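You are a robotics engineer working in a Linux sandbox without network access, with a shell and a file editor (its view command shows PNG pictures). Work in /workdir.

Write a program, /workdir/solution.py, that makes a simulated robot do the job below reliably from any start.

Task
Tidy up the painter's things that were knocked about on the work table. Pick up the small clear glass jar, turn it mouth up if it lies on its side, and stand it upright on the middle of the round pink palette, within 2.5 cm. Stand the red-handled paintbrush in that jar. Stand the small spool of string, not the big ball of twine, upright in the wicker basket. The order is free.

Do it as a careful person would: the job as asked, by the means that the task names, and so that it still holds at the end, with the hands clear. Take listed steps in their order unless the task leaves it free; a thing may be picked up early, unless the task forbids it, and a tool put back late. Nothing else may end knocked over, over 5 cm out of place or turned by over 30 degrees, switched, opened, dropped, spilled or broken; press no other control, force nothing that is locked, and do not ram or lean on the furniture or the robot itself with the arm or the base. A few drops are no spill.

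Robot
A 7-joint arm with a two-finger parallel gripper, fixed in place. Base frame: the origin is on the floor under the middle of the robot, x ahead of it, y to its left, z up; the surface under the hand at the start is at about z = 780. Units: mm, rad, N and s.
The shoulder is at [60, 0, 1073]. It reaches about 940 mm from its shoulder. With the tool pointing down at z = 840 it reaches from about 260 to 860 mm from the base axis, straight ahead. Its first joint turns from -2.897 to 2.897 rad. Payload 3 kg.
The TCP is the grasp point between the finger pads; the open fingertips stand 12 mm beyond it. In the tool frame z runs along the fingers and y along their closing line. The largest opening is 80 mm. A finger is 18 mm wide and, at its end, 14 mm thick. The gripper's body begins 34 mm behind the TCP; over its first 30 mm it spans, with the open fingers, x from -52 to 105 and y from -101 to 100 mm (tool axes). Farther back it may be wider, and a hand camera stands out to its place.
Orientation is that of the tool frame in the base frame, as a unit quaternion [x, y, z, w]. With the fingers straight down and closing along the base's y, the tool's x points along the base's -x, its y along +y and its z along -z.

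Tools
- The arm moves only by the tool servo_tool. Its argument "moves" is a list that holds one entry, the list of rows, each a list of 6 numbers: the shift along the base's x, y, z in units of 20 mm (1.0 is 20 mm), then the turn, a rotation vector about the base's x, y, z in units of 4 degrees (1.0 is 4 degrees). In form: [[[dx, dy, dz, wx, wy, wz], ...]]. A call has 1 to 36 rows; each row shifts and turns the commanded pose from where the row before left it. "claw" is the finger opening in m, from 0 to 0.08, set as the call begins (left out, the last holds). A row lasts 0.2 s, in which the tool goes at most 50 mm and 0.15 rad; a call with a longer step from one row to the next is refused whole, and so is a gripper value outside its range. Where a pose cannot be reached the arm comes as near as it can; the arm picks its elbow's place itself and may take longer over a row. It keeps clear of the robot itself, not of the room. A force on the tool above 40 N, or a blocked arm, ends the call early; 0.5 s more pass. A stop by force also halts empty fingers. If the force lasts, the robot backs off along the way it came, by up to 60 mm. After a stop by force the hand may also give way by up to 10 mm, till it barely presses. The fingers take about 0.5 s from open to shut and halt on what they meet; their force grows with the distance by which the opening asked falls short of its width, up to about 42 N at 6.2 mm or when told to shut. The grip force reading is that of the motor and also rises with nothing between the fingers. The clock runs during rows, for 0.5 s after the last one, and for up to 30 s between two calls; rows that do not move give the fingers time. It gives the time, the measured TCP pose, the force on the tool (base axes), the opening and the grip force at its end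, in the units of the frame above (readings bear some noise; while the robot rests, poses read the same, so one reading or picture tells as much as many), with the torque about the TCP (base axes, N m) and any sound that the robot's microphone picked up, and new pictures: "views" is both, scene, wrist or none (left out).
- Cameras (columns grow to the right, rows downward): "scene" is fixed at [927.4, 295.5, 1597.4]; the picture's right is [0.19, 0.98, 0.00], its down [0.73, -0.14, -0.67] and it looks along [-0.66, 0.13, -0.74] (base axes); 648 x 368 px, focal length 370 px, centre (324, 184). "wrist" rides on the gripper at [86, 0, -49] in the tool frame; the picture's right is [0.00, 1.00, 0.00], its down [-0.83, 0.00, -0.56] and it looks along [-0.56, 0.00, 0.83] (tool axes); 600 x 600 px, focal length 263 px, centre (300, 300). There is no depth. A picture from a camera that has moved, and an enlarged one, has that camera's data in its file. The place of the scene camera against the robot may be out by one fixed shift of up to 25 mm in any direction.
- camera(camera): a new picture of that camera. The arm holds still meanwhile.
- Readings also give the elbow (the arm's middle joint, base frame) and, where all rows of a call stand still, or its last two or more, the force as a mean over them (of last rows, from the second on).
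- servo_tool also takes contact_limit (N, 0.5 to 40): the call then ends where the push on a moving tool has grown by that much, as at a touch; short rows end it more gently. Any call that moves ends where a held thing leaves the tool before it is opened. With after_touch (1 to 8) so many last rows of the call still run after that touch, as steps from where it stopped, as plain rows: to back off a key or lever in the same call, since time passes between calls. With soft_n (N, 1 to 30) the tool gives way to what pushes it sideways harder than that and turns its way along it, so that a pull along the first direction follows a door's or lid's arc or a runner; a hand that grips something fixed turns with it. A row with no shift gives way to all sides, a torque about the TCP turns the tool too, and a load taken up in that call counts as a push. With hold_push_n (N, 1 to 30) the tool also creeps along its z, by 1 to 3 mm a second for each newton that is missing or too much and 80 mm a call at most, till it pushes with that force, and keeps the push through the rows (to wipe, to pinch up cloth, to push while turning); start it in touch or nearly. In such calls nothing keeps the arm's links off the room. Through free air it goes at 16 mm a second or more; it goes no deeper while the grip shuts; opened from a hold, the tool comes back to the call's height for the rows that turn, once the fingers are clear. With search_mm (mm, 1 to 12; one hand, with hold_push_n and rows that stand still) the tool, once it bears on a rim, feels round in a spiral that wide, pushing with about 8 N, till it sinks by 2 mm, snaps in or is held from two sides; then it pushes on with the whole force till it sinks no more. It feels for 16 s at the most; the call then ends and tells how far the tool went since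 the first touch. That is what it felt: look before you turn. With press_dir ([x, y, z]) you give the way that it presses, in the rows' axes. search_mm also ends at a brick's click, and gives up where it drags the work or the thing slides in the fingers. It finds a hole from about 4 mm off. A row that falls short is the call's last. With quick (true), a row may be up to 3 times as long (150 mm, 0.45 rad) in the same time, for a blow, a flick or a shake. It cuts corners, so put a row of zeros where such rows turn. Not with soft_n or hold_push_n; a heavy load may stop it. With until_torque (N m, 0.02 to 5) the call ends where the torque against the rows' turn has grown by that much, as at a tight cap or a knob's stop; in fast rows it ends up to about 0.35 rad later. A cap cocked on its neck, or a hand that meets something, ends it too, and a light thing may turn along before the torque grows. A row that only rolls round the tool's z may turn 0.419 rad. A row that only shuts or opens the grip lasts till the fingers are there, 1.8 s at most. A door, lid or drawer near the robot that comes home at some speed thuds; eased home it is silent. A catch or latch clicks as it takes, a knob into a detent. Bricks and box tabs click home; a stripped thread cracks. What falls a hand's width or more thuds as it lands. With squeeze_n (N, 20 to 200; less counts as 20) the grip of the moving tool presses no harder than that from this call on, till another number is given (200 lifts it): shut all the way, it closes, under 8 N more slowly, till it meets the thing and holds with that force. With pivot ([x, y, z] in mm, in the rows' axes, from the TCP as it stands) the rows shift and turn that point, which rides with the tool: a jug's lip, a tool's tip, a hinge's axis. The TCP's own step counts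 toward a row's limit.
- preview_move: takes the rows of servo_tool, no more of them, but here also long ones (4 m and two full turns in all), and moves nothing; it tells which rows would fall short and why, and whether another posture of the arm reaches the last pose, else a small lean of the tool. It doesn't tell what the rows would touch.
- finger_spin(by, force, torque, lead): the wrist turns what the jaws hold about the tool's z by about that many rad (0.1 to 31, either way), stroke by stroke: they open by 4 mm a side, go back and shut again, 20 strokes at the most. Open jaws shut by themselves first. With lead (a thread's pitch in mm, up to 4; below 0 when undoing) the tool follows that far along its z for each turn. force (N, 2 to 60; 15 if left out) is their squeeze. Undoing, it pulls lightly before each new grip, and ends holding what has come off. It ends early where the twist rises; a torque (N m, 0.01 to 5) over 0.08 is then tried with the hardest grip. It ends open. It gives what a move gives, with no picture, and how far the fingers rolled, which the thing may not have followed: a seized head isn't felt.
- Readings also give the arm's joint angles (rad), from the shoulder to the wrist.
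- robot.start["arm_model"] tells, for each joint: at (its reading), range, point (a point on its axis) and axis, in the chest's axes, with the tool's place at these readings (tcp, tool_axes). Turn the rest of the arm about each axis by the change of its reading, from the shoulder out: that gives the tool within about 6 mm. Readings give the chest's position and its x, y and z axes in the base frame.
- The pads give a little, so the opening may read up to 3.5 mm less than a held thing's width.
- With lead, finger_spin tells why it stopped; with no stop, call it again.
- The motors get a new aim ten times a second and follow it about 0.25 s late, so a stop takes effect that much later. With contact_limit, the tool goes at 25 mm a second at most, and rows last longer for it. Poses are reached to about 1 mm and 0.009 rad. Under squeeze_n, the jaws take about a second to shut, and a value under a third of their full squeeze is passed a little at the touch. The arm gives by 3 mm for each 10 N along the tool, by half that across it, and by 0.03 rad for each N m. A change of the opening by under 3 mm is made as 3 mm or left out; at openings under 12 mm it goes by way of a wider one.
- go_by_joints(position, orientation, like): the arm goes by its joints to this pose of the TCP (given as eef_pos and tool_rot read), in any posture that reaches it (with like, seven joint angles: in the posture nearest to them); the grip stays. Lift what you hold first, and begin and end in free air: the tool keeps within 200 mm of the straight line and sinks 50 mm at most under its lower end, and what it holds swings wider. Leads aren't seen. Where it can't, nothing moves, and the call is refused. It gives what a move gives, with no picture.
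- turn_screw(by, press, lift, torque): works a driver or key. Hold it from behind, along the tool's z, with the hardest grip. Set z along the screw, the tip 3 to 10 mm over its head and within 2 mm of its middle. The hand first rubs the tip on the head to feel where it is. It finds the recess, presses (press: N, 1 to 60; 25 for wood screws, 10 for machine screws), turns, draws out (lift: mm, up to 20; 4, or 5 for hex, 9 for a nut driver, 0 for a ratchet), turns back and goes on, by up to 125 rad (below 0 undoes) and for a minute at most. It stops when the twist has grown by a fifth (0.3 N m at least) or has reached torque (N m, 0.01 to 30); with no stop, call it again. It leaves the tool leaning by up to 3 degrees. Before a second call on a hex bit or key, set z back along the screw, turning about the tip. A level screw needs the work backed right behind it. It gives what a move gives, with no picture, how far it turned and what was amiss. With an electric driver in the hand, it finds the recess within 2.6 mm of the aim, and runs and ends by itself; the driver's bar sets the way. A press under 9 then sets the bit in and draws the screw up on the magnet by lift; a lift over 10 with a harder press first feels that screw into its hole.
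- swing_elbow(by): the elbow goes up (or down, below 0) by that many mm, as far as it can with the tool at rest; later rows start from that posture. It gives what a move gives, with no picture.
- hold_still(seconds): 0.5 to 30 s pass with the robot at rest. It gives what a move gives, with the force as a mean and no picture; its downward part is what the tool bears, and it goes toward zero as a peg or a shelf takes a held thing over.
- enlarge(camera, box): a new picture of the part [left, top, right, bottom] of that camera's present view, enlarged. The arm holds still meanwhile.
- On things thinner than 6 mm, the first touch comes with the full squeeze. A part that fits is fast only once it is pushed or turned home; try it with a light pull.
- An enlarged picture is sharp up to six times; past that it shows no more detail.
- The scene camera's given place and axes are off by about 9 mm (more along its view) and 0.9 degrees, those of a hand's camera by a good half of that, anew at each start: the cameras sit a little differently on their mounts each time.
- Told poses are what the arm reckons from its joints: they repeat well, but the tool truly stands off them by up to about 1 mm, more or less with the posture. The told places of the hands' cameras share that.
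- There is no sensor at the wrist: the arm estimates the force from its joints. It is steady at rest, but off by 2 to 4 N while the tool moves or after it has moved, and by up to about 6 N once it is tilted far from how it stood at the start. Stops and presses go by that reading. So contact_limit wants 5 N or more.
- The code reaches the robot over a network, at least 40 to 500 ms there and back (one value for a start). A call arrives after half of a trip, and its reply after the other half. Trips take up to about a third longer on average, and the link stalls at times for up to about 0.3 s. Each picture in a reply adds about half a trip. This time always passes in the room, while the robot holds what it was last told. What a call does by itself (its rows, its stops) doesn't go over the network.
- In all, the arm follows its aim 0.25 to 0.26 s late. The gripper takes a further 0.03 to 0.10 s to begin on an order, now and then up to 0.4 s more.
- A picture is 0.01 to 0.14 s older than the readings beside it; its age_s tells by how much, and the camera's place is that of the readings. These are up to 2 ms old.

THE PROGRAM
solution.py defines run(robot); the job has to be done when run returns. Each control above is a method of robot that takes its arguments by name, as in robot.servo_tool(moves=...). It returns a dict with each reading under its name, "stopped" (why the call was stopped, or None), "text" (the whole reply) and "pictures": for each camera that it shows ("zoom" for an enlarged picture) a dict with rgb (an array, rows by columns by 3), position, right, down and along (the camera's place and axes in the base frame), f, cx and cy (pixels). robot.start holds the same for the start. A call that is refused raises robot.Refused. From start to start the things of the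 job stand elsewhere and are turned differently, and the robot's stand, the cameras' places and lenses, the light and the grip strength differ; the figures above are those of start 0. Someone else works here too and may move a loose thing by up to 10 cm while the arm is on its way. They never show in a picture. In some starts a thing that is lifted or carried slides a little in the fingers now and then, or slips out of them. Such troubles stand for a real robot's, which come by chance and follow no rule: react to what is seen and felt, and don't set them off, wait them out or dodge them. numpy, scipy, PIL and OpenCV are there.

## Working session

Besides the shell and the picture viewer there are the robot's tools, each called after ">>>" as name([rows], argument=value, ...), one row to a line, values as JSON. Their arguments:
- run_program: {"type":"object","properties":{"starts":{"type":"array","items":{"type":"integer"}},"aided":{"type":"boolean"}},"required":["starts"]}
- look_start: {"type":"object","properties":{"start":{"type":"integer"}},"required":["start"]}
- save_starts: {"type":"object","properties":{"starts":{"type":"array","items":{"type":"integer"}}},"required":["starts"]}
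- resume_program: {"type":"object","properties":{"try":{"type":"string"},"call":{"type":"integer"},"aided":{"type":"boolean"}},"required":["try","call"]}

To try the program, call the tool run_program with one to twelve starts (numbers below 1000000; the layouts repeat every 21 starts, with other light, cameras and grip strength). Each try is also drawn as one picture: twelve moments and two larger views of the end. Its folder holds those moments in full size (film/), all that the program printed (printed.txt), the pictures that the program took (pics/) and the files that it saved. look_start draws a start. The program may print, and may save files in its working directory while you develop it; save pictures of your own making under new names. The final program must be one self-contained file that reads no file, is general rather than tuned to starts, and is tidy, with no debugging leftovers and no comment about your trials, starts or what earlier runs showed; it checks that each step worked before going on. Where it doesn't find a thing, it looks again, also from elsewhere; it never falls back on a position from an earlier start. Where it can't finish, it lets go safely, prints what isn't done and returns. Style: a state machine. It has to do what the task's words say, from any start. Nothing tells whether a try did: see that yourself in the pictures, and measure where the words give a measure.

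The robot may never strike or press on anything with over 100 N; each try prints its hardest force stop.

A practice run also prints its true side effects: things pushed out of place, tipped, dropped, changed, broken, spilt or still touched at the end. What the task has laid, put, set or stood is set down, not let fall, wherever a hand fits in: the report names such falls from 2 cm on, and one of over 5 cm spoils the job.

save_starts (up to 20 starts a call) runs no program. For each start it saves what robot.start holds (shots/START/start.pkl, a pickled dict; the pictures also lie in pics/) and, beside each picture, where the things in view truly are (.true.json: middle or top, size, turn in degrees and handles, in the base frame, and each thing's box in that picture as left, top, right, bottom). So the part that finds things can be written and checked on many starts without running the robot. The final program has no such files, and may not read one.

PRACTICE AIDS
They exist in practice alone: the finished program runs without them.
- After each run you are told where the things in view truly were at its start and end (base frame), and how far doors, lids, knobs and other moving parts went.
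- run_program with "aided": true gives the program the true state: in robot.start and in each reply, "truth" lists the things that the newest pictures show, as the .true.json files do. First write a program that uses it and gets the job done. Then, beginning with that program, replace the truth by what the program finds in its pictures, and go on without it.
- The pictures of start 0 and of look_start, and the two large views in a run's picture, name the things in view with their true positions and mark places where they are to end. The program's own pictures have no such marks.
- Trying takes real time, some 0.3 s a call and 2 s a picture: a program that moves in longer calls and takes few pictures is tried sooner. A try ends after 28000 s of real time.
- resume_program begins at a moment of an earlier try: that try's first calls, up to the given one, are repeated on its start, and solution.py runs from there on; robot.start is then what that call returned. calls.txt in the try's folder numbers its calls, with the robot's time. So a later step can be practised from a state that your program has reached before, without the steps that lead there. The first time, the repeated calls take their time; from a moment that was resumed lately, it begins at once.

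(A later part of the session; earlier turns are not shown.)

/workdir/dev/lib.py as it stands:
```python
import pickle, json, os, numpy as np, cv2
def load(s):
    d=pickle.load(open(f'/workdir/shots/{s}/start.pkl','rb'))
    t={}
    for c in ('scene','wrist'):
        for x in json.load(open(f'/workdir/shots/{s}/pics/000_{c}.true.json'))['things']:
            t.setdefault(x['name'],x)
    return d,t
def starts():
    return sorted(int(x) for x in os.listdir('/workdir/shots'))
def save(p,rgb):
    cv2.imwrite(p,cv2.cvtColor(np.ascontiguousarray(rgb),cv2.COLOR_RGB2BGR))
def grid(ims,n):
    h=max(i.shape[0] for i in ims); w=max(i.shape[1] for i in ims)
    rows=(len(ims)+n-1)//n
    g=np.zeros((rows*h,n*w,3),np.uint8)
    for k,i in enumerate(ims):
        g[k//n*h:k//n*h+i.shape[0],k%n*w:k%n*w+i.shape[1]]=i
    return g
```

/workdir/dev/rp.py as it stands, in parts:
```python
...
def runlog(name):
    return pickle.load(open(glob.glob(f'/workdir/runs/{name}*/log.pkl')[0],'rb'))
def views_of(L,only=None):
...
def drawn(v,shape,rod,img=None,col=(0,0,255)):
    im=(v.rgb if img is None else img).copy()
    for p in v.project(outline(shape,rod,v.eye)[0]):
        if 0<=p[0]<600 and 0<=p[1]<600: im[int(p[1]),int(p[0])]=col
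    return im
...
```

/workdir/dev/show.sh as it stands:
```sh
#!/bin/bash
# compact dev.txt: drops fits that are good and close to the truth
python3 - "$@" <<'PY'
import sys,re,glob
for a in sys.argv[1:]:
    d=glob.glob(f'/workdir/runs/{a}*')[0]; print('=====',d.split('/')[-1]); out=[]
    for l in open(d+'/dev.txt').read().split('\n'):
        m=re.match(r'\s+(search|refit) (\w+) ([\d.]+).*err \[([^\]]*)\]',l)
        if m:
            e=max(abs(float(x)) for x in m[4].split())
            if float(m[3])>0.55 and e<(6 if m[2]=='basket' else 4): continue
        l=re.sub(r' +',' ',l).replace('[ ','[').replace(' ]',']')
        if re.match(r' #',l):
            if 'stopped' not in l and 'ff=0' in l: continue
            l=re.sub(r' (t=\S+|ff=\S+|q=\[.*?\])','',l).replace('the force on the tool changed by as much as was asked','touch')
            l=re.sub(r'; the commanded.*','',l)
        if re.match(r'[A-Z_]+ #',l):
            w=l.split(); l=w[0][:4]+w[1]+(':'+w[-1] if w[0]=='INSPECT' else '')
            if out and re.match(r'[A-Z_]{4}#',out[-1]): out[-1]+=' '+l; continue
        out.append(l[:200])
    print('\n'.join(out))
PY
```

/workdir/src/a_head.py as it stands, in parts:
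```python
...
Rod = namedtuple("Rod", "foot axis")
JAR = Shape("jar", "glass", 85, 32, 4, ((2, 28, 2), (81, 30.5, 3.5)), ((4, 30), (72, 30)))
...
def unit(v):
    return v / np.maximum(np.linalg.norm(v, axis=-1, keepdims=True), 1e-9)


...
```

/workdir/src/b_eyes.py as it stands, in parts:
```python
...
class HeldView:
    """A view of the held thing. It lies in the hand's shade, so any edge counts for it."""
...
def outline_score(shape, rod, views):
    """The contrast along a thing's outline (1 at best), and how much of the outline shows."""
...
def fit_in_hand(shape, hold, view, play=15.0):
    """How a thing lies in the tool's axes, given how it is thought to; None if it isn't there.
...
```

>>> run_program(starts=[49,40,41,42,43,44,45,46], aided=true)

```text
start 49: the program ran to its end; ended at 238 s after 121 calls; force stops 0; side effects: none; picture: runs/015_start49/film.png
truly, at the start (base frame, mm): brush jar middle [499.0, -14.0, 811.0], turned 175.0 degrees; round palette middle [602.0, 83.0, 786.0], turned -134.0 degrees; string spool middle [365.0, 336.0, 818.0], turned 11.0 degrees; wicker basket top [895.0, 5.0, 786.0], turned 96.0 degrees; wash brush middle [348.0, 209.0, 786.0], turned -148.0 degrees; wash brush jar top [498.0, -53.0, 810.0], turned 175.0 degrees; twine ball middle [490.0, -136.0, 829.0], turned 90.0 degrees
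truly, at the end (base frame, mm): brush jar middle [603.0, 84.0, 834.0], turned 101.0 degrees; round palette middle [602.0, 83.0, 786.0], turned -134.0 degrees; wash brush middle [604.0, 85.0, 896.0], turned 179.0 degrees; wash brush jar top [603.0, 84.0, 796.0], turned 101.0 degrees; card set middle [605.0, 433.0, 828.0], turned 117.0 degrees; card set middle [599.0, 437.0, 825.0], turned 112.0 degrees; card set middle [595.0, 436.0, 822.0], turned 120.0 degrees; card set middle [590.0, 438.0, 819.0], turned 108.0 degrees; card set middle [588.0, 443.0, 816.0], turned 116.0 degrees; twine offcut middle [410.0, 504.0, 782.0]; paperback book middle [593.0, 415.0, 797.0], turned 110.0 degrees
truly, parts that move: stickered laptop lid turns from 0 (shut) to 135 (open) degrees: 107 at the start, 107 to 107 on the way, 107 at the end
Done.

start 40: the program ran to its end; ended at 387 s after 181 calls; force stops 0; side effects: pink palette was pushed out of place; picture: runs/015_start40/film.png
truly, at the start (base frame, mm): brush jar middle [374.0, 405.0, 818.0], turned -169.0 degrees; round palette middle [319.0, 448.0, 786.0], turned -75.0 degrees; string spool middle [235.0, 626.0, 818.0], turned 35.0 degrees; wicker basket top [587.0, 675.0, 786.0], turned 56.0 degrees; wash brush middle [193.0, 426.0, 786.0], turned -51.0 degrees; wash brush jar top [400.0, 377.0, 810.0], turned -169.0 degrees; twine ball middle [475.0, 288.0, 829.0], turned 136.0 degrees
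truly, at the end (base frame, mm): brush jar middle [221.0, 488.0, 834.0], turned -111.0 degrees; round palette middle [219.0, 487.0, 786.0], turned -77.0 degrees; string spool middle [588.0, 676.0, 824.0], turned 27.0 degrees; wicker basket top [587.0, 675.0, 786.0], turned 56.0 degrees; wash brush middle [220.0, 488.0, 896.0], turned -100.0 degrees; wash brush jar top [221.0, 488.0, 796.0], turned -111.0 degrees; twine ball middle [475.0, 288.0, 829.0], turned 136.0 degrees
truly, parts that move: stickered laptop lid turns from 0 (shut) to 135 (open) degrees: 107 at the start, 107 to 107 on the way, 107 at the end
carry was interrupted: stopped in row 11: the held thing left the tool; the commanded pose is now the measured one
carry was interrupted: stopped in row 19: the held thing left the tool; the commanded pose is now the measured one
Done.

start 41: the program ran to its end; ended at 278 s after 120 calls; force stops 0; side effects: none; picture: runs/015_start41/film.png
truly, at the start (base frame, mm): brush jar middle [469.0, 378.0, 811.0], turned -140.0 degrees; round palette middle [309.0, 400.0, 786.0], turned 26.0 degrees; string spool middle [231.0, 489.0, 818.0], turned -15.0 degrees; wicker basket top [629.0, 645.0, 786.0], turned -99.0 degrees; wash brush middle [371.0, 209.0, 786.0], turned -26.0 degrees; wash brush jar top [496.0, 350.0, 810.0], turned -140.0 degrees; card set middle [228.0, 769.0, 828.0], turned 162.0 degrees; card set middle [221.0, 768.0, 825.0], turned 157.0 degrees; card set middle [219.0, 764.0, 822.0], turned 165.0 degrees; card set middle [214.0, 762.0, 819.0], turned 153.0 degrees; paperback book middle [232.0, 747.0, 797.0], turned 155.0 degrees; card set middle [209.0, 764.0, 816.0], turned 161.0 degrees; twine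 ball middle [549.0, 285.0, 829.0], turned 135.0 degrees; class timetable middle [255.0, 795.0, 808.0], its own corners [[362.0, 828.0, 791.0], [205.0, 894.0, 789.0], [148.0, 760.0, 814.0], [305.0, 694.0, 814.0]], 100% lying open
truly, at the end (base frame, mm): brush jar middle [308.0, 400.0, 834.0], turned 166.0 degrees; round palette middle [309.0, 400.0, 786.0], turned 26.0 degrees; string spool middle [630.0, 646.0, 824.0], turned 7.0 degrees; wicker basket top [629.0, 645.0, 786.0], turned -99.0 degrees; wash brush middle [307.0, 400.0, 896.0], turned 105.0 degrees; wash brush jar top [308.0, 400.0, 796.0], turned 166.0 degrees; twine ball middle [549.0, 285.0, 829.0], turned 135.0 degrees
truly, parts that move: stickered laptop lid turns from 0 (shut) to 135 (open) degrees: 107 at the start, 107 to 107 on the way, 107 at the end
Done.

start 42: the program ran to its end; ended at 269 s after 127 calls; force stops 0; side effects: none; picture: runs/015_start42/film.png
truly, at the start (base frame, mm): brush jar middle [398.0, 378.0, 811.0], turned -140.0 degrees; round palette middle [308.0, 499.0, 786.0], turned 6.0 degrees; string spool middle [227.0, 614.0, 818.0], turned 28.0 degrees; wicker basket top [594.0, 641.0, 786.0], turned -31.0 degrees; wash brush middle [137.0, 431.0, 786.0], turned -48.0 degrees; wash brush jar top [425.0, 350.0, 810.0], turned -140.0 degrees; twine ball middle [478.0, 285.0, 829.0], turned 135.0 degrees; card set middle [158.0, 769.0, 828.0], turned 162.0 degrees; card set middle [150.0, 768.0, 825.0], turned 157.0 degrees; card set middle [148.0, 764.0, 822.0], turned 165.0 degrees; paperback book middle [162.0, 747.0, 797.0], turned 155.0 degrees; card set middle [143.0, 762.0, 819.0], turned 153.0 degrees; wicker basket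 middle [594.0, 641.0, 830.0], turned -31.0 degrees; class timetable middle [185.0, 795.0, 808.0], its own corners [[291.0, 828.0, 791.0], [134.0, 894.0, 789.0], [77.0, 760.0, 814.0], [234.0, 694.0, 814.0]], 100% lying open
truly, at the end (base frame, mm): brush jar middle [307.0, 499.0, 834.0], turned -161.0 degrees; round palette middle [308.0, 499.0, 786.0], turned 6.0 degrees; string spool middle [595.0, 642.0, 824.0], turned 3.0 degrees; wicker basket top [594.0, 641.0, 786.0], turned -31.0 degrees; wash brush middle [307.0, 499.0, 896.0], turned -13.0 degrees; wash brush jar top [307.0, 499.0, 796.0], turned -161.0 degrees; twine ball middle [478.0, 285.0, 829.0], turned 135.0 degrees
truly, parts that move: stickered laptop lid turns from 0 (shut) to 135 (open) degrees: 107 at the start, 107 to 107 on the way, 107 at the end
Done.

start 43: the program ran to its end; ended at 324 s after 150 calls; force stops 0; side effects: none; picture: runs/015_start43/film.png
truly, at the start (base frame, mm): brush jar middle [434.0, 343.0, 811.0], turned -140.0 degrees; round palette middle [260.0, 446.0, 786.0], turned -103.0 degrees; string spool middle [361.0, 560.0, 818.0], turned -178.0 degrees; wicker basket top [657.0, 633.0, 786.0], turned 75.0 degrees; wash brush middle [291.0, 197.0, 786.0], turned -44.0 degrees; wash brush jar top [461.0, 315.0, 810.0], turned -140.0 degrees; twine ball middle [514.0, 250.0, 829.0], turned 135.0 degrees
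truly, at the end (base frame, mm): brush jar middle [257.0, 447.0, 834.0], turned -156.0 degrees; round palette middle [260.0, 446.0, 786.0], turned -103.0 degrees; string spool middle [657.0, 635.0, 824.0], turned -179.0 degrees; wicker basket top [657.0, 633.0, 786.0], turned 75.0 degrees; wash brush middle [254.0, 445.0, 896.0], turned -86.0 degrees; wash brush jar top [257.0, 447.0, 796.0], turned -156.0 degrees; twine ball middle [514.0, 250.0, 829.0], turned 135.0 degrees
truly, parts that move: stickered laptop lid turns from 0 (shut) to 135 (open) degrees: 107 at the start, 107 to 107 on the way, 107 at the end
carry was interrupted: stopped in row 3: the held thing left the tool; the commanded pose is now the measured one
Done.

start 44: the program ran to its end; ended at 301 s after 145 calls; force stops 0; side effects: none; picture: runs/015_start44/film.png
truly, at the start (base frame, mm): brush jar middle [469.0, 378.0, 811.0], turned -140.0 degrees; round palette middle [378.0, 320.0, 786.0], turned -65.0 degrees; string spool middle [168.0, 355.0, 818.0], turned -47.0 degrees; wicker basket top [629.0, 631.0, 786.0], turned -35.0 degrees; wash brush middle [127.0, 482.0, 786.0], turned 56.0 degrees; wash brush jar top [496.0, 350.0, 810.0], turned -140.0 degrees; twine ball middle [549.0, 285.0, 829.0], turned 135.0 degrees
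truly, at the end (base frame, mm): brush jar middle [378.0, 322.0, 834.0], turned 137.0 degrees; round palette middle [378.0, 320.0, 786.0], turned -65.0 degrees; string spool middle [626.0, 628.0, 824.0], turned 1.0 degrees; wicker basket top [629.0, 631.0, 786.0], turned -35.0 degrees; wash brush middle [378.0, 321.0, 896.0], turned 168.0 degrees; wash brush jar top [378.0, 322.0, 796.0], turned 137.0 degrees
truly, parts that move: stickered laptop lid turns from 0 (shut) to 135 (open) degrees: 107 at the start, 107 to 107 on the way, 107 at the end
grasp was interrupted: the thing is not before the fingers
set_down was interrupted: stopped in row 5: the held thing left the tool; the commanded pose is now the measured one
Done.

start 45: the program ran to its end; ended at 254 s after 123 calls; force stops 0; side effects: none; picture: runs/015_start45/film.png
truly, at the start (base frame, mm): brush jar middle [549.0, -64.0, 811.0], turned 175.0 degrees; round palette middle [491.0, 259.0, 786.0], turned 179.0 degrees; string spool middle [329.0, 474.0, 818.0], turned -59.0 degrees; wicker basket top [911.0, -13.0, 786.0], turned 101.0 degrees; wash brush middle [380.0, -7.0, 786.0], turned 175.0 degrees; wash brush jar top [548.0, -103.0, 810.0], turned 175.0 degrees; twine offcut middle [460.0, 454.0, 782.0]; card set middle [640.0, 388.0, 819.0], turned 108.0 degrees; card set middle [645.0, 386.0, 822.0], turned 120.0 degrees; card set middle [649.0, 387.0, 825.0], turned 112.0 degrees; card set middle [655.0, 382.0, 828.0], turned 117.0 degrees; card set middle [638.0, 393.0, 816.0], turned 116.0 degrees; paperback book middle [643.0, 364.0, 797.0], turned 110.0 degrees
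truly, at the end (base frame, mm): brush jar middle [497.0, 248.0, 834.0], turned 140.0 degrees; round palette middle [491.0, 259.0, 786.0], turned 179.0 degrees; string spool middle [913.0, -12.0, 824.0], turned -61.0 degrees; wicker basket top [911.0, -13.0, 786.0], turned 101.0 degrees; wash brush middle [499.0, 247.0, 896.0], turned 16.0 degrees; wash brush jar top [497.0, 248.0, 796.0], turned 140.0 degrees; twine ball middle [540.0, -186.0, 829.0], turned 90.0 degrees
truly, parts that move: stickered laptop lid turns from 0 (shut) to 135 (open) degrees: 107 at the start, 107 to 107 on the way, 107 at the end
Done.

start 46: the program ran to its end; ended at 307 s after 139 calls; force stops 0; side effects: none; picture: runs/015_start46/film.png
truly, at the start (base frame, mm): brush jar middle [481.0, -14.0, 811.0], turned 4.0 degrees; round palette middle [517.0, 239.0, 786.0], turned -16.0 degrees; string spool middle [338.0, 304.0, 818.0], turned -31.0 degrees; wicker basket top [869.0, 56.0, 786.0], turned -20.0 degrees; wash brush middle [423.0, 66.0, 786.0], turned 26.0 degrees; wash brush jar top [481.0, -52.0, 810.0], turned 4.0 degrees; twine ball middle [490.0, -136.0, 829.0], turned 90.0 degrees
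truly, at the end (base frame, mm): brush jar middle [518.0, 239.0, 834.0], turned 69.0 degrees; round palette middle [517.0, 239.0, 786.0], turned -16.0 degrees; wash brush middle [518.0, 238.0, 896.0], turned -57.0 degrees; wash brush jar top [518.0, 239.0, 796.0], turned 69.0 degrees; twine offcut middle [410.0, 504.0, 782.0]
truly, parts that move: stickered laptop lid turns from 0 (shut) to 135 (open) degrees: 107 at the start, 107 to 107 on the way, 107 at the end
Done.
```

```bash
cd /workdir; dev/sum.sh 015_start40 015_start43 015_start44 015_start45; dev/sum.sh 015_start41 015_start42 015_start46 015_start49 | grep -v "plan cost"
```

```text
===== 015_start40
PREP#24 plan cost 7.6 spool home=True g=[234. 627. 841.][433. -23.] s=[587. 677. 847.][426. -23.]
PREP#58 plan cost 3.6 jar home=True g=[356. 423. 829.][313. -37.] s=[319. 451. 861.][419. 38.]
CARR#68 #69 z=890.5 w=0.0 F=[-0.3, 0.4, -0.2] stopped in row 11: the held thing left the tool; the commanded pose is now the measured one
CARR#68 !! carry stopped in row 11: the held thing left the tool; the commanded pose is now the measured one
SURV#72 refit palette -0.02 seen 4.0 [318. 449. 786.] [0. 0. 1.] err [96.77 -40.23 0.] tilt0
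SURV#72 refit jar -0.01 seen 3.9 [373. 400. 820.] [-0.71 0.66 0.26] err [45.57 -77.95 8.91] tilt89
PREP#88 plan cost 4.0 jar home=True g=[299. 491. 815.][333. -36.] s=[221. 493. 864.][446. 53.]
CARR#98 #99 z=898.6 w=0.0 F=[-0.9, -0.2, 0.5] stopped in row 19: the held thing left the tool; the commanded pose is now the measured one
CARR#98 !! carry stopped in row 19: the held thing left the tool; the commanded pose is now the measured one
RECO#99 JOINTS go_by_joints [1.14 -0.27 0.05 2.17 0.01 1.35 -0.01] [225.0, 419.4, 1140.3] None
SURV#103 search palette 0.57 seen 4.0 [218. 487. 786.] [0. 0. 1.] err [-1.05 0.38 0.] tilt0
SURV#103 refit palette 0.56 seen 4.0 [218. 487. 786.] [0. 0. 1.] err [-0.93 0.43 0.] tilt0
SURV#103 refit jar -0.05 seen 4.0 [326. 469. 811.] [-0.75 0.66 0.02] err [84.53 -10.56 -23.16] tilt0
PREP#119 plan cost 3.9 jar home=True g=[240. 480. 853.][235. 0.] s=[218. 487. 853.][222. -0.]
PREP#153 plan cost 6.4 brush home=True g=[212. 401. 796.][129. -30.] s=[229. 487. 928.][356. 60.] | tops 193 124 123 105 263 263
===== 015_start43
INSP#16 search basket 0.32 seen 1.9 [656. 615. 830.] [0. 0. 1.] err [-0.81 -18.34] tiltNone
PREP#24 plan cost 9.1 spool home=True g=[359. 561. 851.][406. -30.] s=[655. 637. 857.][406. -30.]
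PREP#58 plan cost 3.2 jar home=True g=[413. 365. 814.][314. -44.] s=[261. 448. 862.][365. 45.]
PREP#91 plan cost 4.8 brush home=True g=[314. 176. 796.][136. -30.] s=[264. 445. 927.][336. 60.]
CARR#101 #102 z=837.2 w=0.0 F=[-1.6, -0.5, 0.6] stopped in row 3: the held thing left the tool; the commanded pose is now the measured one
CARR#101 !! carry stopped in row 3: the held thing left the tool; the commanded pose is now the measured one
PREP#121 plan cost 5.9 brush home=True g=[302. 188. 796.][137. -30.] s=[262. 441. 911.][321. 60.]
RELE#138 JOINTS go_by_joints [0.94 -0.28 0.18 2.17 0.05 1.35 -0.04] [247.4, 409.5, 1139.7] None | tops 203 144 262 286 286
===== 015_start44
INSP#16 search basket 0.82 seen 1.9 [628. 623. 830.] [0. 0. 1.] err [-0.58 -7.98] tiltNone
PREP#24 plan cost 8.1 spool home=True g=[168. 356. 841.][298. -23.] s=[629. 635. 847.][407. -23.]
GRAS#27 hold NONE err [25.99 -61.48 0.] tilt0
GRAS#27 !! grasp the thing is not before the fingers
SURV#33 refit spool 0.00 seen 2.0 [176. 361. 818.] [0. 0. 1.] err [33.69 -56.57 0.] tilt0
PREP#50 plan cost 7.1 spool home=True g=[142. 420. 841.][363. -17.] s=[629. 628. 847.][407. -17.]
SET_#62 #63 z=921.6 w=0.0 F=[-0.4, 3.6, 1.5] stopped in row 5: the held thing left the tool; the commanded pose is now the measured one
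SET_#62 !! set_down stopped in row 5: the held thing left the tool; the commanded pose is now the measured one
SURV#66 refit spool 0.01 seen 2.0 [147. 438. 818.] [0. 0. 1.] err [-478.84 -189.55 -6.] tilt0
PREP#82 plan cost 5.3 jar home=True g=[450. 398. 814.][316. -51.] s=[380. 320. 861.][300. 38.]
PREP#115 plan cost 0.7 brush home=True g=[143. 507. 795.][236. -15.] s=[382. 315. 924.][300. 75.]
ALIG#128 hold sc 0.93 d=9 [118. -0. 55.] 72.7 w=10.8 at [385. 311. 1039.] err [-1.14 2.41 2.96] tilt93 mine2 | tops 198 121 299 299 260
===== 015_start45
PREP#24 plan cost 7.2 spool home=True g=[328. 474. 841.][345. -23.] s=[914. -11. 847.][343. -23.]
PREP#58 plan cost 3.1 jar home=True g=[550. -35. 814.][270. -44.] s=[492. 257. 862.][301. 45.]
PREP#96 plan cost 11.1 brush home=True g=[370. -6. 794.][355. 0.] s=[501. 242. 906.][299. 90.] | tops 190 264 115 116 281 281
===== 015_start41
===== 015_start42
CARR#68 refit palette 0.77 seen 0.4 [295. 498. 786.] [0. 0. 1.] err [-12.89 -1.46 0.] tilt0
GRAS#100 hold sc 0.98 d=6 [117. -0. 55.] 70.0 w=12.5 at [159. 408. 816.] err [1.83 -1.86 -0.72] tilt1 mine92
RELE#115 JOINTS go_by_joints [1.04 -0.28 0.04 2.17 0.01 1.35 -0.01] [268.8, 399.3, 1140.4] None | tops 198 119 116 115 300 300
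===== 015_start46
INSP#16 search basket 0.18 seen 1.9 [853. 35. 830.] [0. 0. 1.] err [-16.37 -21.07] tiltNone
APPR#25 refit spool -0.03 seen 1.0 [337. 304. 818.] [0. 0. 1.] err [6.09 -90.88 0.] tilt0
===== 015_start49
INSP#16 search basket 0.42 seen 1.8 [880. -3. 830.] [0. 0. 1.] err [-15.42 -8.48] tiltNone
```

View /workdir/runs/015_start40/film.png

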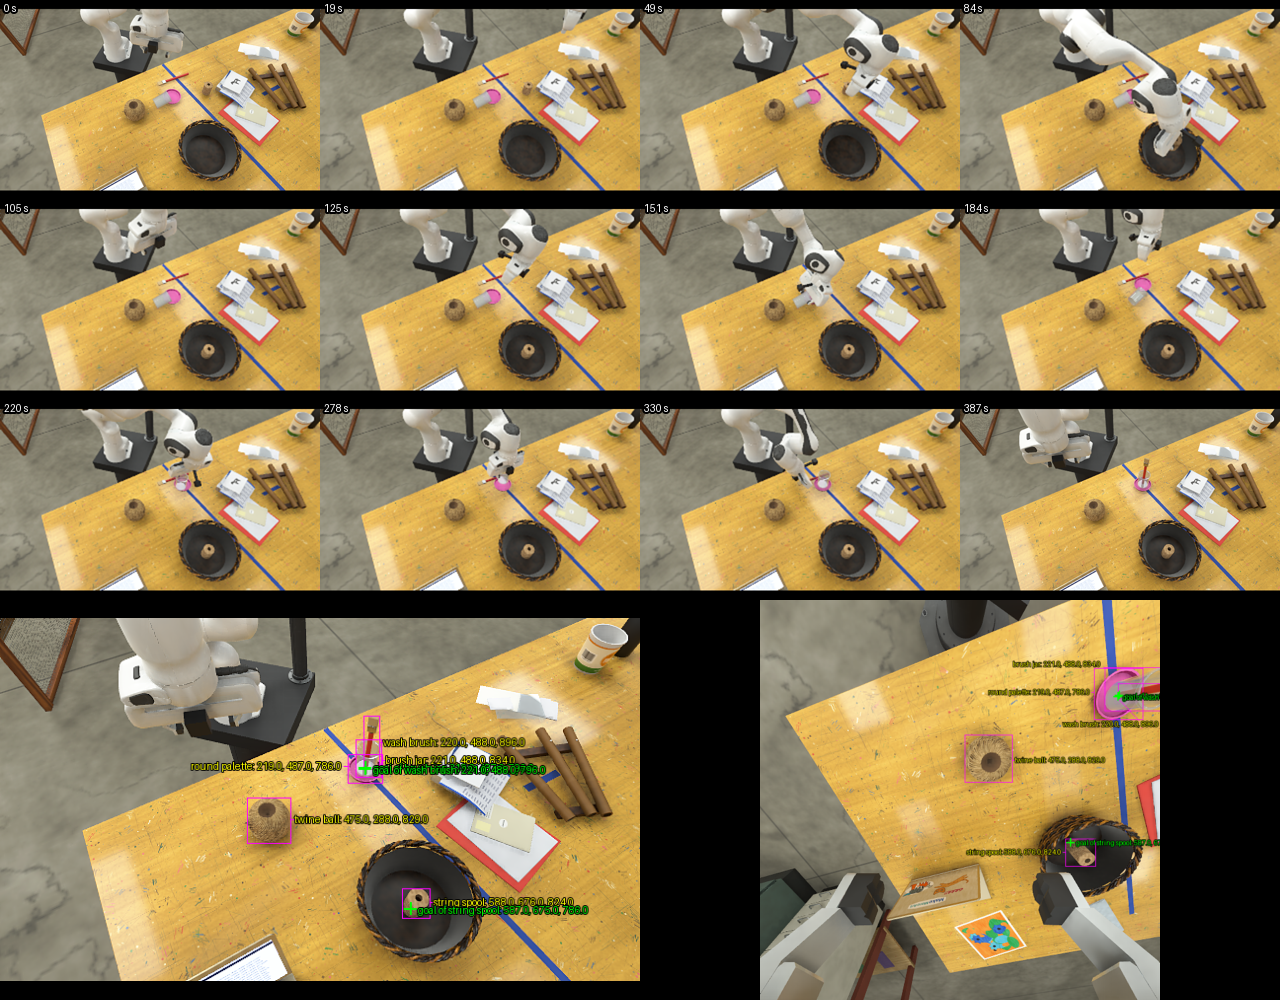

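```bash
cd /workdir; dev/show.sh 015_start45 | sed -n '/INSP.*jar/,/SURV/p' | cut -c1-170; dev/show.sh 015_start40 | sed -n '/INSP.*jar/,/SURV/p' | head -22| cut -c1-170; grep -A12 "^CARRY #68" runs/015_start45/dev.txt | cut -c1-150
```

```text
RELE#39 SURV#42 CHOO#50 INSP#50:jar PREP#58
 plan cost 3.1 jar home=True g=[550. -35. 814.][270. -44.] s=[492. 257. 862.][301. 45.] hold=[47.7 -0. 51.7]
APPR#59 GRAS#61
 hold sc 0.87 d=3 [48. -0. 86.] 45.1 w=80.2 at [549. -11. 841.] err [0.27 1.09 2.44] tilt89 mine89
 #66 z=813.8 w=61.6 F=[0.0, 0.3, 0.4] 
 hold sc 0.84 d=2 [49. -0. 51.] 46.5 w=61.6 at [549. -37. 834.] err [0.21 0.2 -0.03] tilt89 mine90
CARR#68
 carry top 264
 hold sc 0.82 d=5 [46. 0. 53.] 40.6 w=61.6 at [492. 258. 894.] err [-0.06 0.42 -0.72] tilt0 mine4
 refit palette 1.00 seen 0.7 [488. 265. 786.] [0. 0. 1.] err [-2.79 5.71 0.] tilt0
 plan cost 0.0 jar home=True g=[549. -36. 814.][270. -44.] s=[491. 260. 863.][301. 41.] hold=[46.2 0.3 53.4]
ALIG#71
 carry top 115
 hold sc 0.79 d=4 [44. 1. 57.] 35.2 w=61.6 at [492. 260. 894.] err [0.33 0.04 -2.59] tilt5 mine5
 refit palette 1.00 seen 0.7 [489. 264. 786.] [0. 0. 1.] err [-2.44 4.92 0.] tilt0
 plan cost 0.0 jar home=True g=[549. -36. 814.][270. -44.] s=[490. 262. 864.][301. 35.] hold=[43.9 0.5 57.1]
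 carry top 116
SET_#75
 #76 z=878.4 w=61.6 F=[-1.2, 1.3, -0.6] 
 #77 z=866.1 w=61.6 F=[-1.0, 0.6, 2.0] stopped in row 12: touch
RELE#77 SURV#80 CHOO#88 INSP#88:brush PREP#96
RELE#39 SURV#42 CHOO#50 INSP#50:jar PREP#58
 plan cost 3.6 jar home=True g=[356. 423. 829.][313. -37.] s=[319. 451. 861.][419. 38.] hold=[40.4 0. 55.7]
APPR#59 GRAS#61
 hold sc 0.89 d=3 [40. -1. 88.] 39.4 w=79.8 at [342. 437. 858.] err [-0.4 0.71 3.58] tilt78 mine76
 #66 z=830.2 w=61.5 F=[-1.2, 1.2, 1.8] 
 hold sc 0.91 d=4 [41. -0. 55.] 40.9 w=61.1 at [358. 423. 850.] err [-0.04 0.27 2.3] tilt78 mine77
CARR#68
 carry top 124
 #69 z=890.5 w=0.0 F=[-0.3, 0.4, -0.2] stopped in row 11: the held thing left the tool
 !! glide stopped in row 11: the held thing left the tool; the commanded pose is now the measured one
 !! carry stopped in row 11: the held thing left the tool; the commanded pose is now the measured one
RECO#69 SURV#72
CHOO#80 INSP#80:jar PREP#88
 plan cost 4.0 jar home=True g=[299. 491. 815.][333. -36.] s=[221. 493. 864.][446. 53.] hold=[55.4 -0. 45.7]
APPR#89 GRAS#91
 hold sc 0.92 d=4 [56. -0. 81.] 51.5 w=80.0 at [281. 501. 844.] err [-0.95 0.72 3.08] tilt89 mine88
 #96 z=813.9 w=63.2 F=[-3.0, 0.7, 1.4] 
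 hold sc 0.89 d=4 [57. -1. 45.] 51.6 w=63.2 at [299. 491. 834.] err [-0.11 0.51 2.01] tilt88 mine87
CARR#98
 carry top 123
 #99 z=898.6 w=0.0 F=[-0.9, -0.2, 0.5] stopped in row 19: the held thing left the tool
 !! glide stopped in row 19: the held thing left the tool; the commanded pose is now the measured one
CARRY #68 t=139.2 jar
   carry top 264
   hold sc 0.82 d=5 [46.  0. 53.] 40.6 w=61.6 at [492. 258. 894.] err [-0.06 0.42 -0.72] tilt0 mine4
   refit palette 1.00 seen 0.7 [488. 265. 786.] [0. 0. 1.] err [-2.79 5.71 0. ] tilt0
   plan cost 0.0 jar home=True g=[549. -36. 814.][270. -44.] s=[491. 260. 863.][301.  41.] hold=[46.2  0.3 53.4]
ALIGN #71 t=146.4 jar
   carry top 115
   hold sc 0.79 d=4 [44.  1. 57.] 35.2 w=61.6 at [492. 260. 894.] err [ 0.33 0.04 -2.59] tilt5 mine5
   refit palette 1.00 seen 0.7 [489. 264. 786.] [0. 0. 1.] err [-2.44 4.92 0. ] tilt0
   plan cost 0.0 jar home=True g=[549. -36. 814.][270. -44.] s=[490. 262. 864.][301.  35.] hold=[43.9  0.5 57.1]
   carry top 116
SET_DOWN #75 t=150.6 jar
   #76 t=152.2 z=878.4 w=61.6 ff=31.8 F=[-1.2, 1.3, -0.6] q=[ 0.5   0.27 -0.11  2.28  0.85  0.91 -2.37] 
```

```bash
cd /workdir; cat > dev/t6.py <<'E'
exec(open('/workdir/dev/rp.py').read())
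for d in sorted(glob.glob('runs/0*')):
    name=d.split('/')[1]
    if name[:3] in('013','003','004','005'): continue
    L=runlog(name); t0=None; ev=[]
    for k,(n,a,r) in enumerate(L):
        if n!='servo_tool' or isinstance(r,str): continue
        if a.get('claw')==0: t0=r['clock']; w=r['width']; z0=r['eef_pos'][2]
        if r['stopped'] and 'left the tool' in r['stopped']: ev.append(f"{'brush' if w<20 else 'spool' if w<52 else 'jar'} z+{r['eef_pos'][2]-z0:.0f}")
    if ev: print(name,ev)
E
python3 dev/t6.py
```

```text
006_start11 ['jar z+88']
008_start7 ['spool z+74']
009_start13 ['spool z+74', 'spool z+112']
009_start14 ['spool z+71']
009_start17 ['spool z+36']
009_start7 ['spool z+272']
011_start13 ['spool z+40', 'spool z+65']
012_start19 ['spool z+83', 'spool z+69']
014_start14 ['spool z+36']
014_start17 ['spool z+60', 'spool z+63']
014_start19 ['spool z+64', 'spool z+47']
014_start7 ['spool z+145']
015_start40 ['jar z+60', 'jar z+85']
015_start43 ['brush z+41']
015_start44 ['spool z+80']
```

```bash
cd /workdir; cat > dev/t6.py <<'E'
exec(open('/workdir/dev/rp.py').read())
ang=lambda h: np.degrees(np.arctan2(-h.axis[0],-h.axis[2]))
out=[]; data=[]
for d in sorted(glob.glob('runs/01[245]*'))+sorted(glob.glob('runs/009*')):
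    name=d.split('/')[1]; L=runlog(name); seqs=[]; cur=None
    for k,(n,a,r) in enumerate(L):
        if isinstance(r,str) or n=='preview_move': continue
        if n=='servo_tool' and a.get('claw')==0 and r['width']>55: cur=[]; seqs.append(cur)
        elif n=='servo_tool' and ('claw' in a or r['width']<50): cur=None
        elif n=='camera' and cur is not None: cur.append(k)
    V=views_of(L,sum(seqs,[]))
    for sq in seqs:
        hold=None; row=[]
        for k in sq:
            v=V[k]; T=v.truth
            if 'brush jar' not in T or 'wash brush jar' not in T: continue
            c=np.array(T['brush jar']['centre'],float); ax=unit(c-T['wash brush jar']['top']); tr=Rod((c-42.5*ax-v.tcp)@v.tool,ax@v.tool)
            w=lambda h: Rod(v.tcp+v.tool@h.foot,v.tool@h.axis)
            first=hold is None
            if first: hold=tr
            new=fit_in_hand(JAR,hold,v); s0=outline_score(JAR,w(hold),[HeldView(v)])[0]; s1=outline_score(JAR,w(new),[HeldView(v)])[0]
            row.append(f"true{ang(tr):.0f}/{tr.foot[0]:.0f},{tr.foot[2]:.0f} fit{ang(new):.0f}/{new.foot[0]:.0f},{new.foot[2]:.0f} {s0:.2f}>{s1:.2f}")
            if name=='015_start45' or name=='014_start19': out.append(drawn(v,JAR,w(new),drawn(v,JAR,w(hold)),(0,255,0))[60:480,120:480])
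            if first: hold=new
        print(name[1:3]+name[9:],' | '.join(row),flush=True)
cv2.imwrite('/tmp/a.png',np.hstack(out[:2]+out[-3:])[...,::-1])
E
timeout 570 python3 dev/t6.py
```

```text
1216 true45/48,53 fit44/48,50 0.79>0.79 | true45/48,52 fit42/47,52 0.83>0.84 | true45/47,52 fit42/47,52 0.82>0.84
1218 true53/56,47 fit51/55,46 0.89>0.87 | true53/55,46 fit53/56,45 0.78>0.78
1219 true56/58,46 fit55/58,45 0.85>0.85 | true56/57,47 fit58/61,44 0.61>0.62 | true57/58,46 fit55/60,45 0.65>0.63
1220 true53/55,45 fit52/56,44 0.90>0.91 | true54/56,44 fit53/56,44 0.73>0.75
1413 true45/48,53 fit44/48,53 0.86>0.85 | true45/48,54 fit43/48,53 0.74>0.73 | true44/47,54 fit38/44,58 0.79>0.76
1414 true53/56,46 fit52/57,46 0.92>0.90 | true53/56,47 fit54/57,45 0.73>0.72
1417 true54/56,45 fit52/56,44 0.87>0.88 | true53/55,45 fit56/57,44 0.67>0.69
1419 true42/42,56 fit41/43,55 0.90>0.87 | true41/41,57 fit40/42,56 0.65>0.67 | true43/42,57 fit41/43,57 0.66>0.67
147 true45/50,54 fit45/48,52 0.77>0.82 | true46/50,53 fit45/48,51 0.73>0.75
1540 true42/41,57 fit41/41,55 0.92>0.90
1540 true53/57,46 fit52/57,45 0.91>0.88
1540 true-0/2,61 fit-0/4,59 0.88>0.86 | true0/2,60 fit0/4,59 0.83>0.82
1541 true45/47,52 fit46/48,51 0.90>0.88 | true45/48,52 fit45/48,51 0.79>0.80
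1542 true53/54,46 fit52/55,45 0.93>0.89 | true53/54,47 fit50/53,47 0.64>0.71 | true53/54,47 fit53/54,47 0.67>0.67 | true52/54,48 fit53/54,47 0.67>0.71
1543 true45/48,54 fit45/49,50 0.82>0.82 | true46/48,52 fit45/48,50 0.84>0.83
1544 true38/42,57 fit39/43,53 0.80>0.82 | true39/41,56 fit38/41,55 0.74>0.78
1545 true45/49,52 fit46/49,51 0.85>0.85 | true45/48,50 fit39/46,54 0.80>0.83 | true46/48,50 fit39/45,56 0.80>0.78
1546 true54/56,46 fit52/56,45 0.87>0.85 | true54/56,46 fit52/56,45 0.73>0.74
1549 true44/48,53 fit43/48,51 0.82>0.77 | true45/48,53 fit41/47,53 0.71>0.73 | true46/48,52 fit41/47,53 0.69>0.72
0913 true45/48,51 fit44/48,52 0.85>0.84 | true44/45,54 fit44/46,52 0.77>0.77 | true46/47,53 fit44/47,52 0.73>0.73 | true45/46,53 fit43/46,54 0.73>0.75
0914 true39/40,57 fit38/41,55 0.87>0.83 | true38/39,57 fit36/39,55 0.74>0.73 | true38/38,57 fit37/39,56 0.71>0.73 | true38/39,58 fit36/39,56 0.75>0.77
0916 true46/48,53 fit44/48,51 0.77>0.80 | true45/47,52 fit39/45,54 0.77>0.78 | true45/47,53 fit42/47,53 0.75>0.77 | true45/47,53 fit42/47,52 0.76>0.79
0917 true54/56,47 fit53/55,45 0.87>0.86 | true54/56,45 fit54/56,45 0.68>0.67 | true52/54,46 fit55/56,45 0.62>0.61 | true52/55,45 fit54/55,44 0.64>0.65
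096 true53/55,46 fit52/55,46 0.88>0.88 | true53/55,47 fit57/57,47 0.69>0.71 | true52/55,47 fit56/56,47 0.69>0.71 | true54/55,47 fit54/55,47 0.70>0.69
097 true45/49,54 fit45/49,51 0.80>0.82 | true45/49,53 fit44/48,51 0.73>0.76 | true45/49,53 fit44/48,52 0.72>0.74 | true45/49,53 fit44/48,52 0.73>0.73
```

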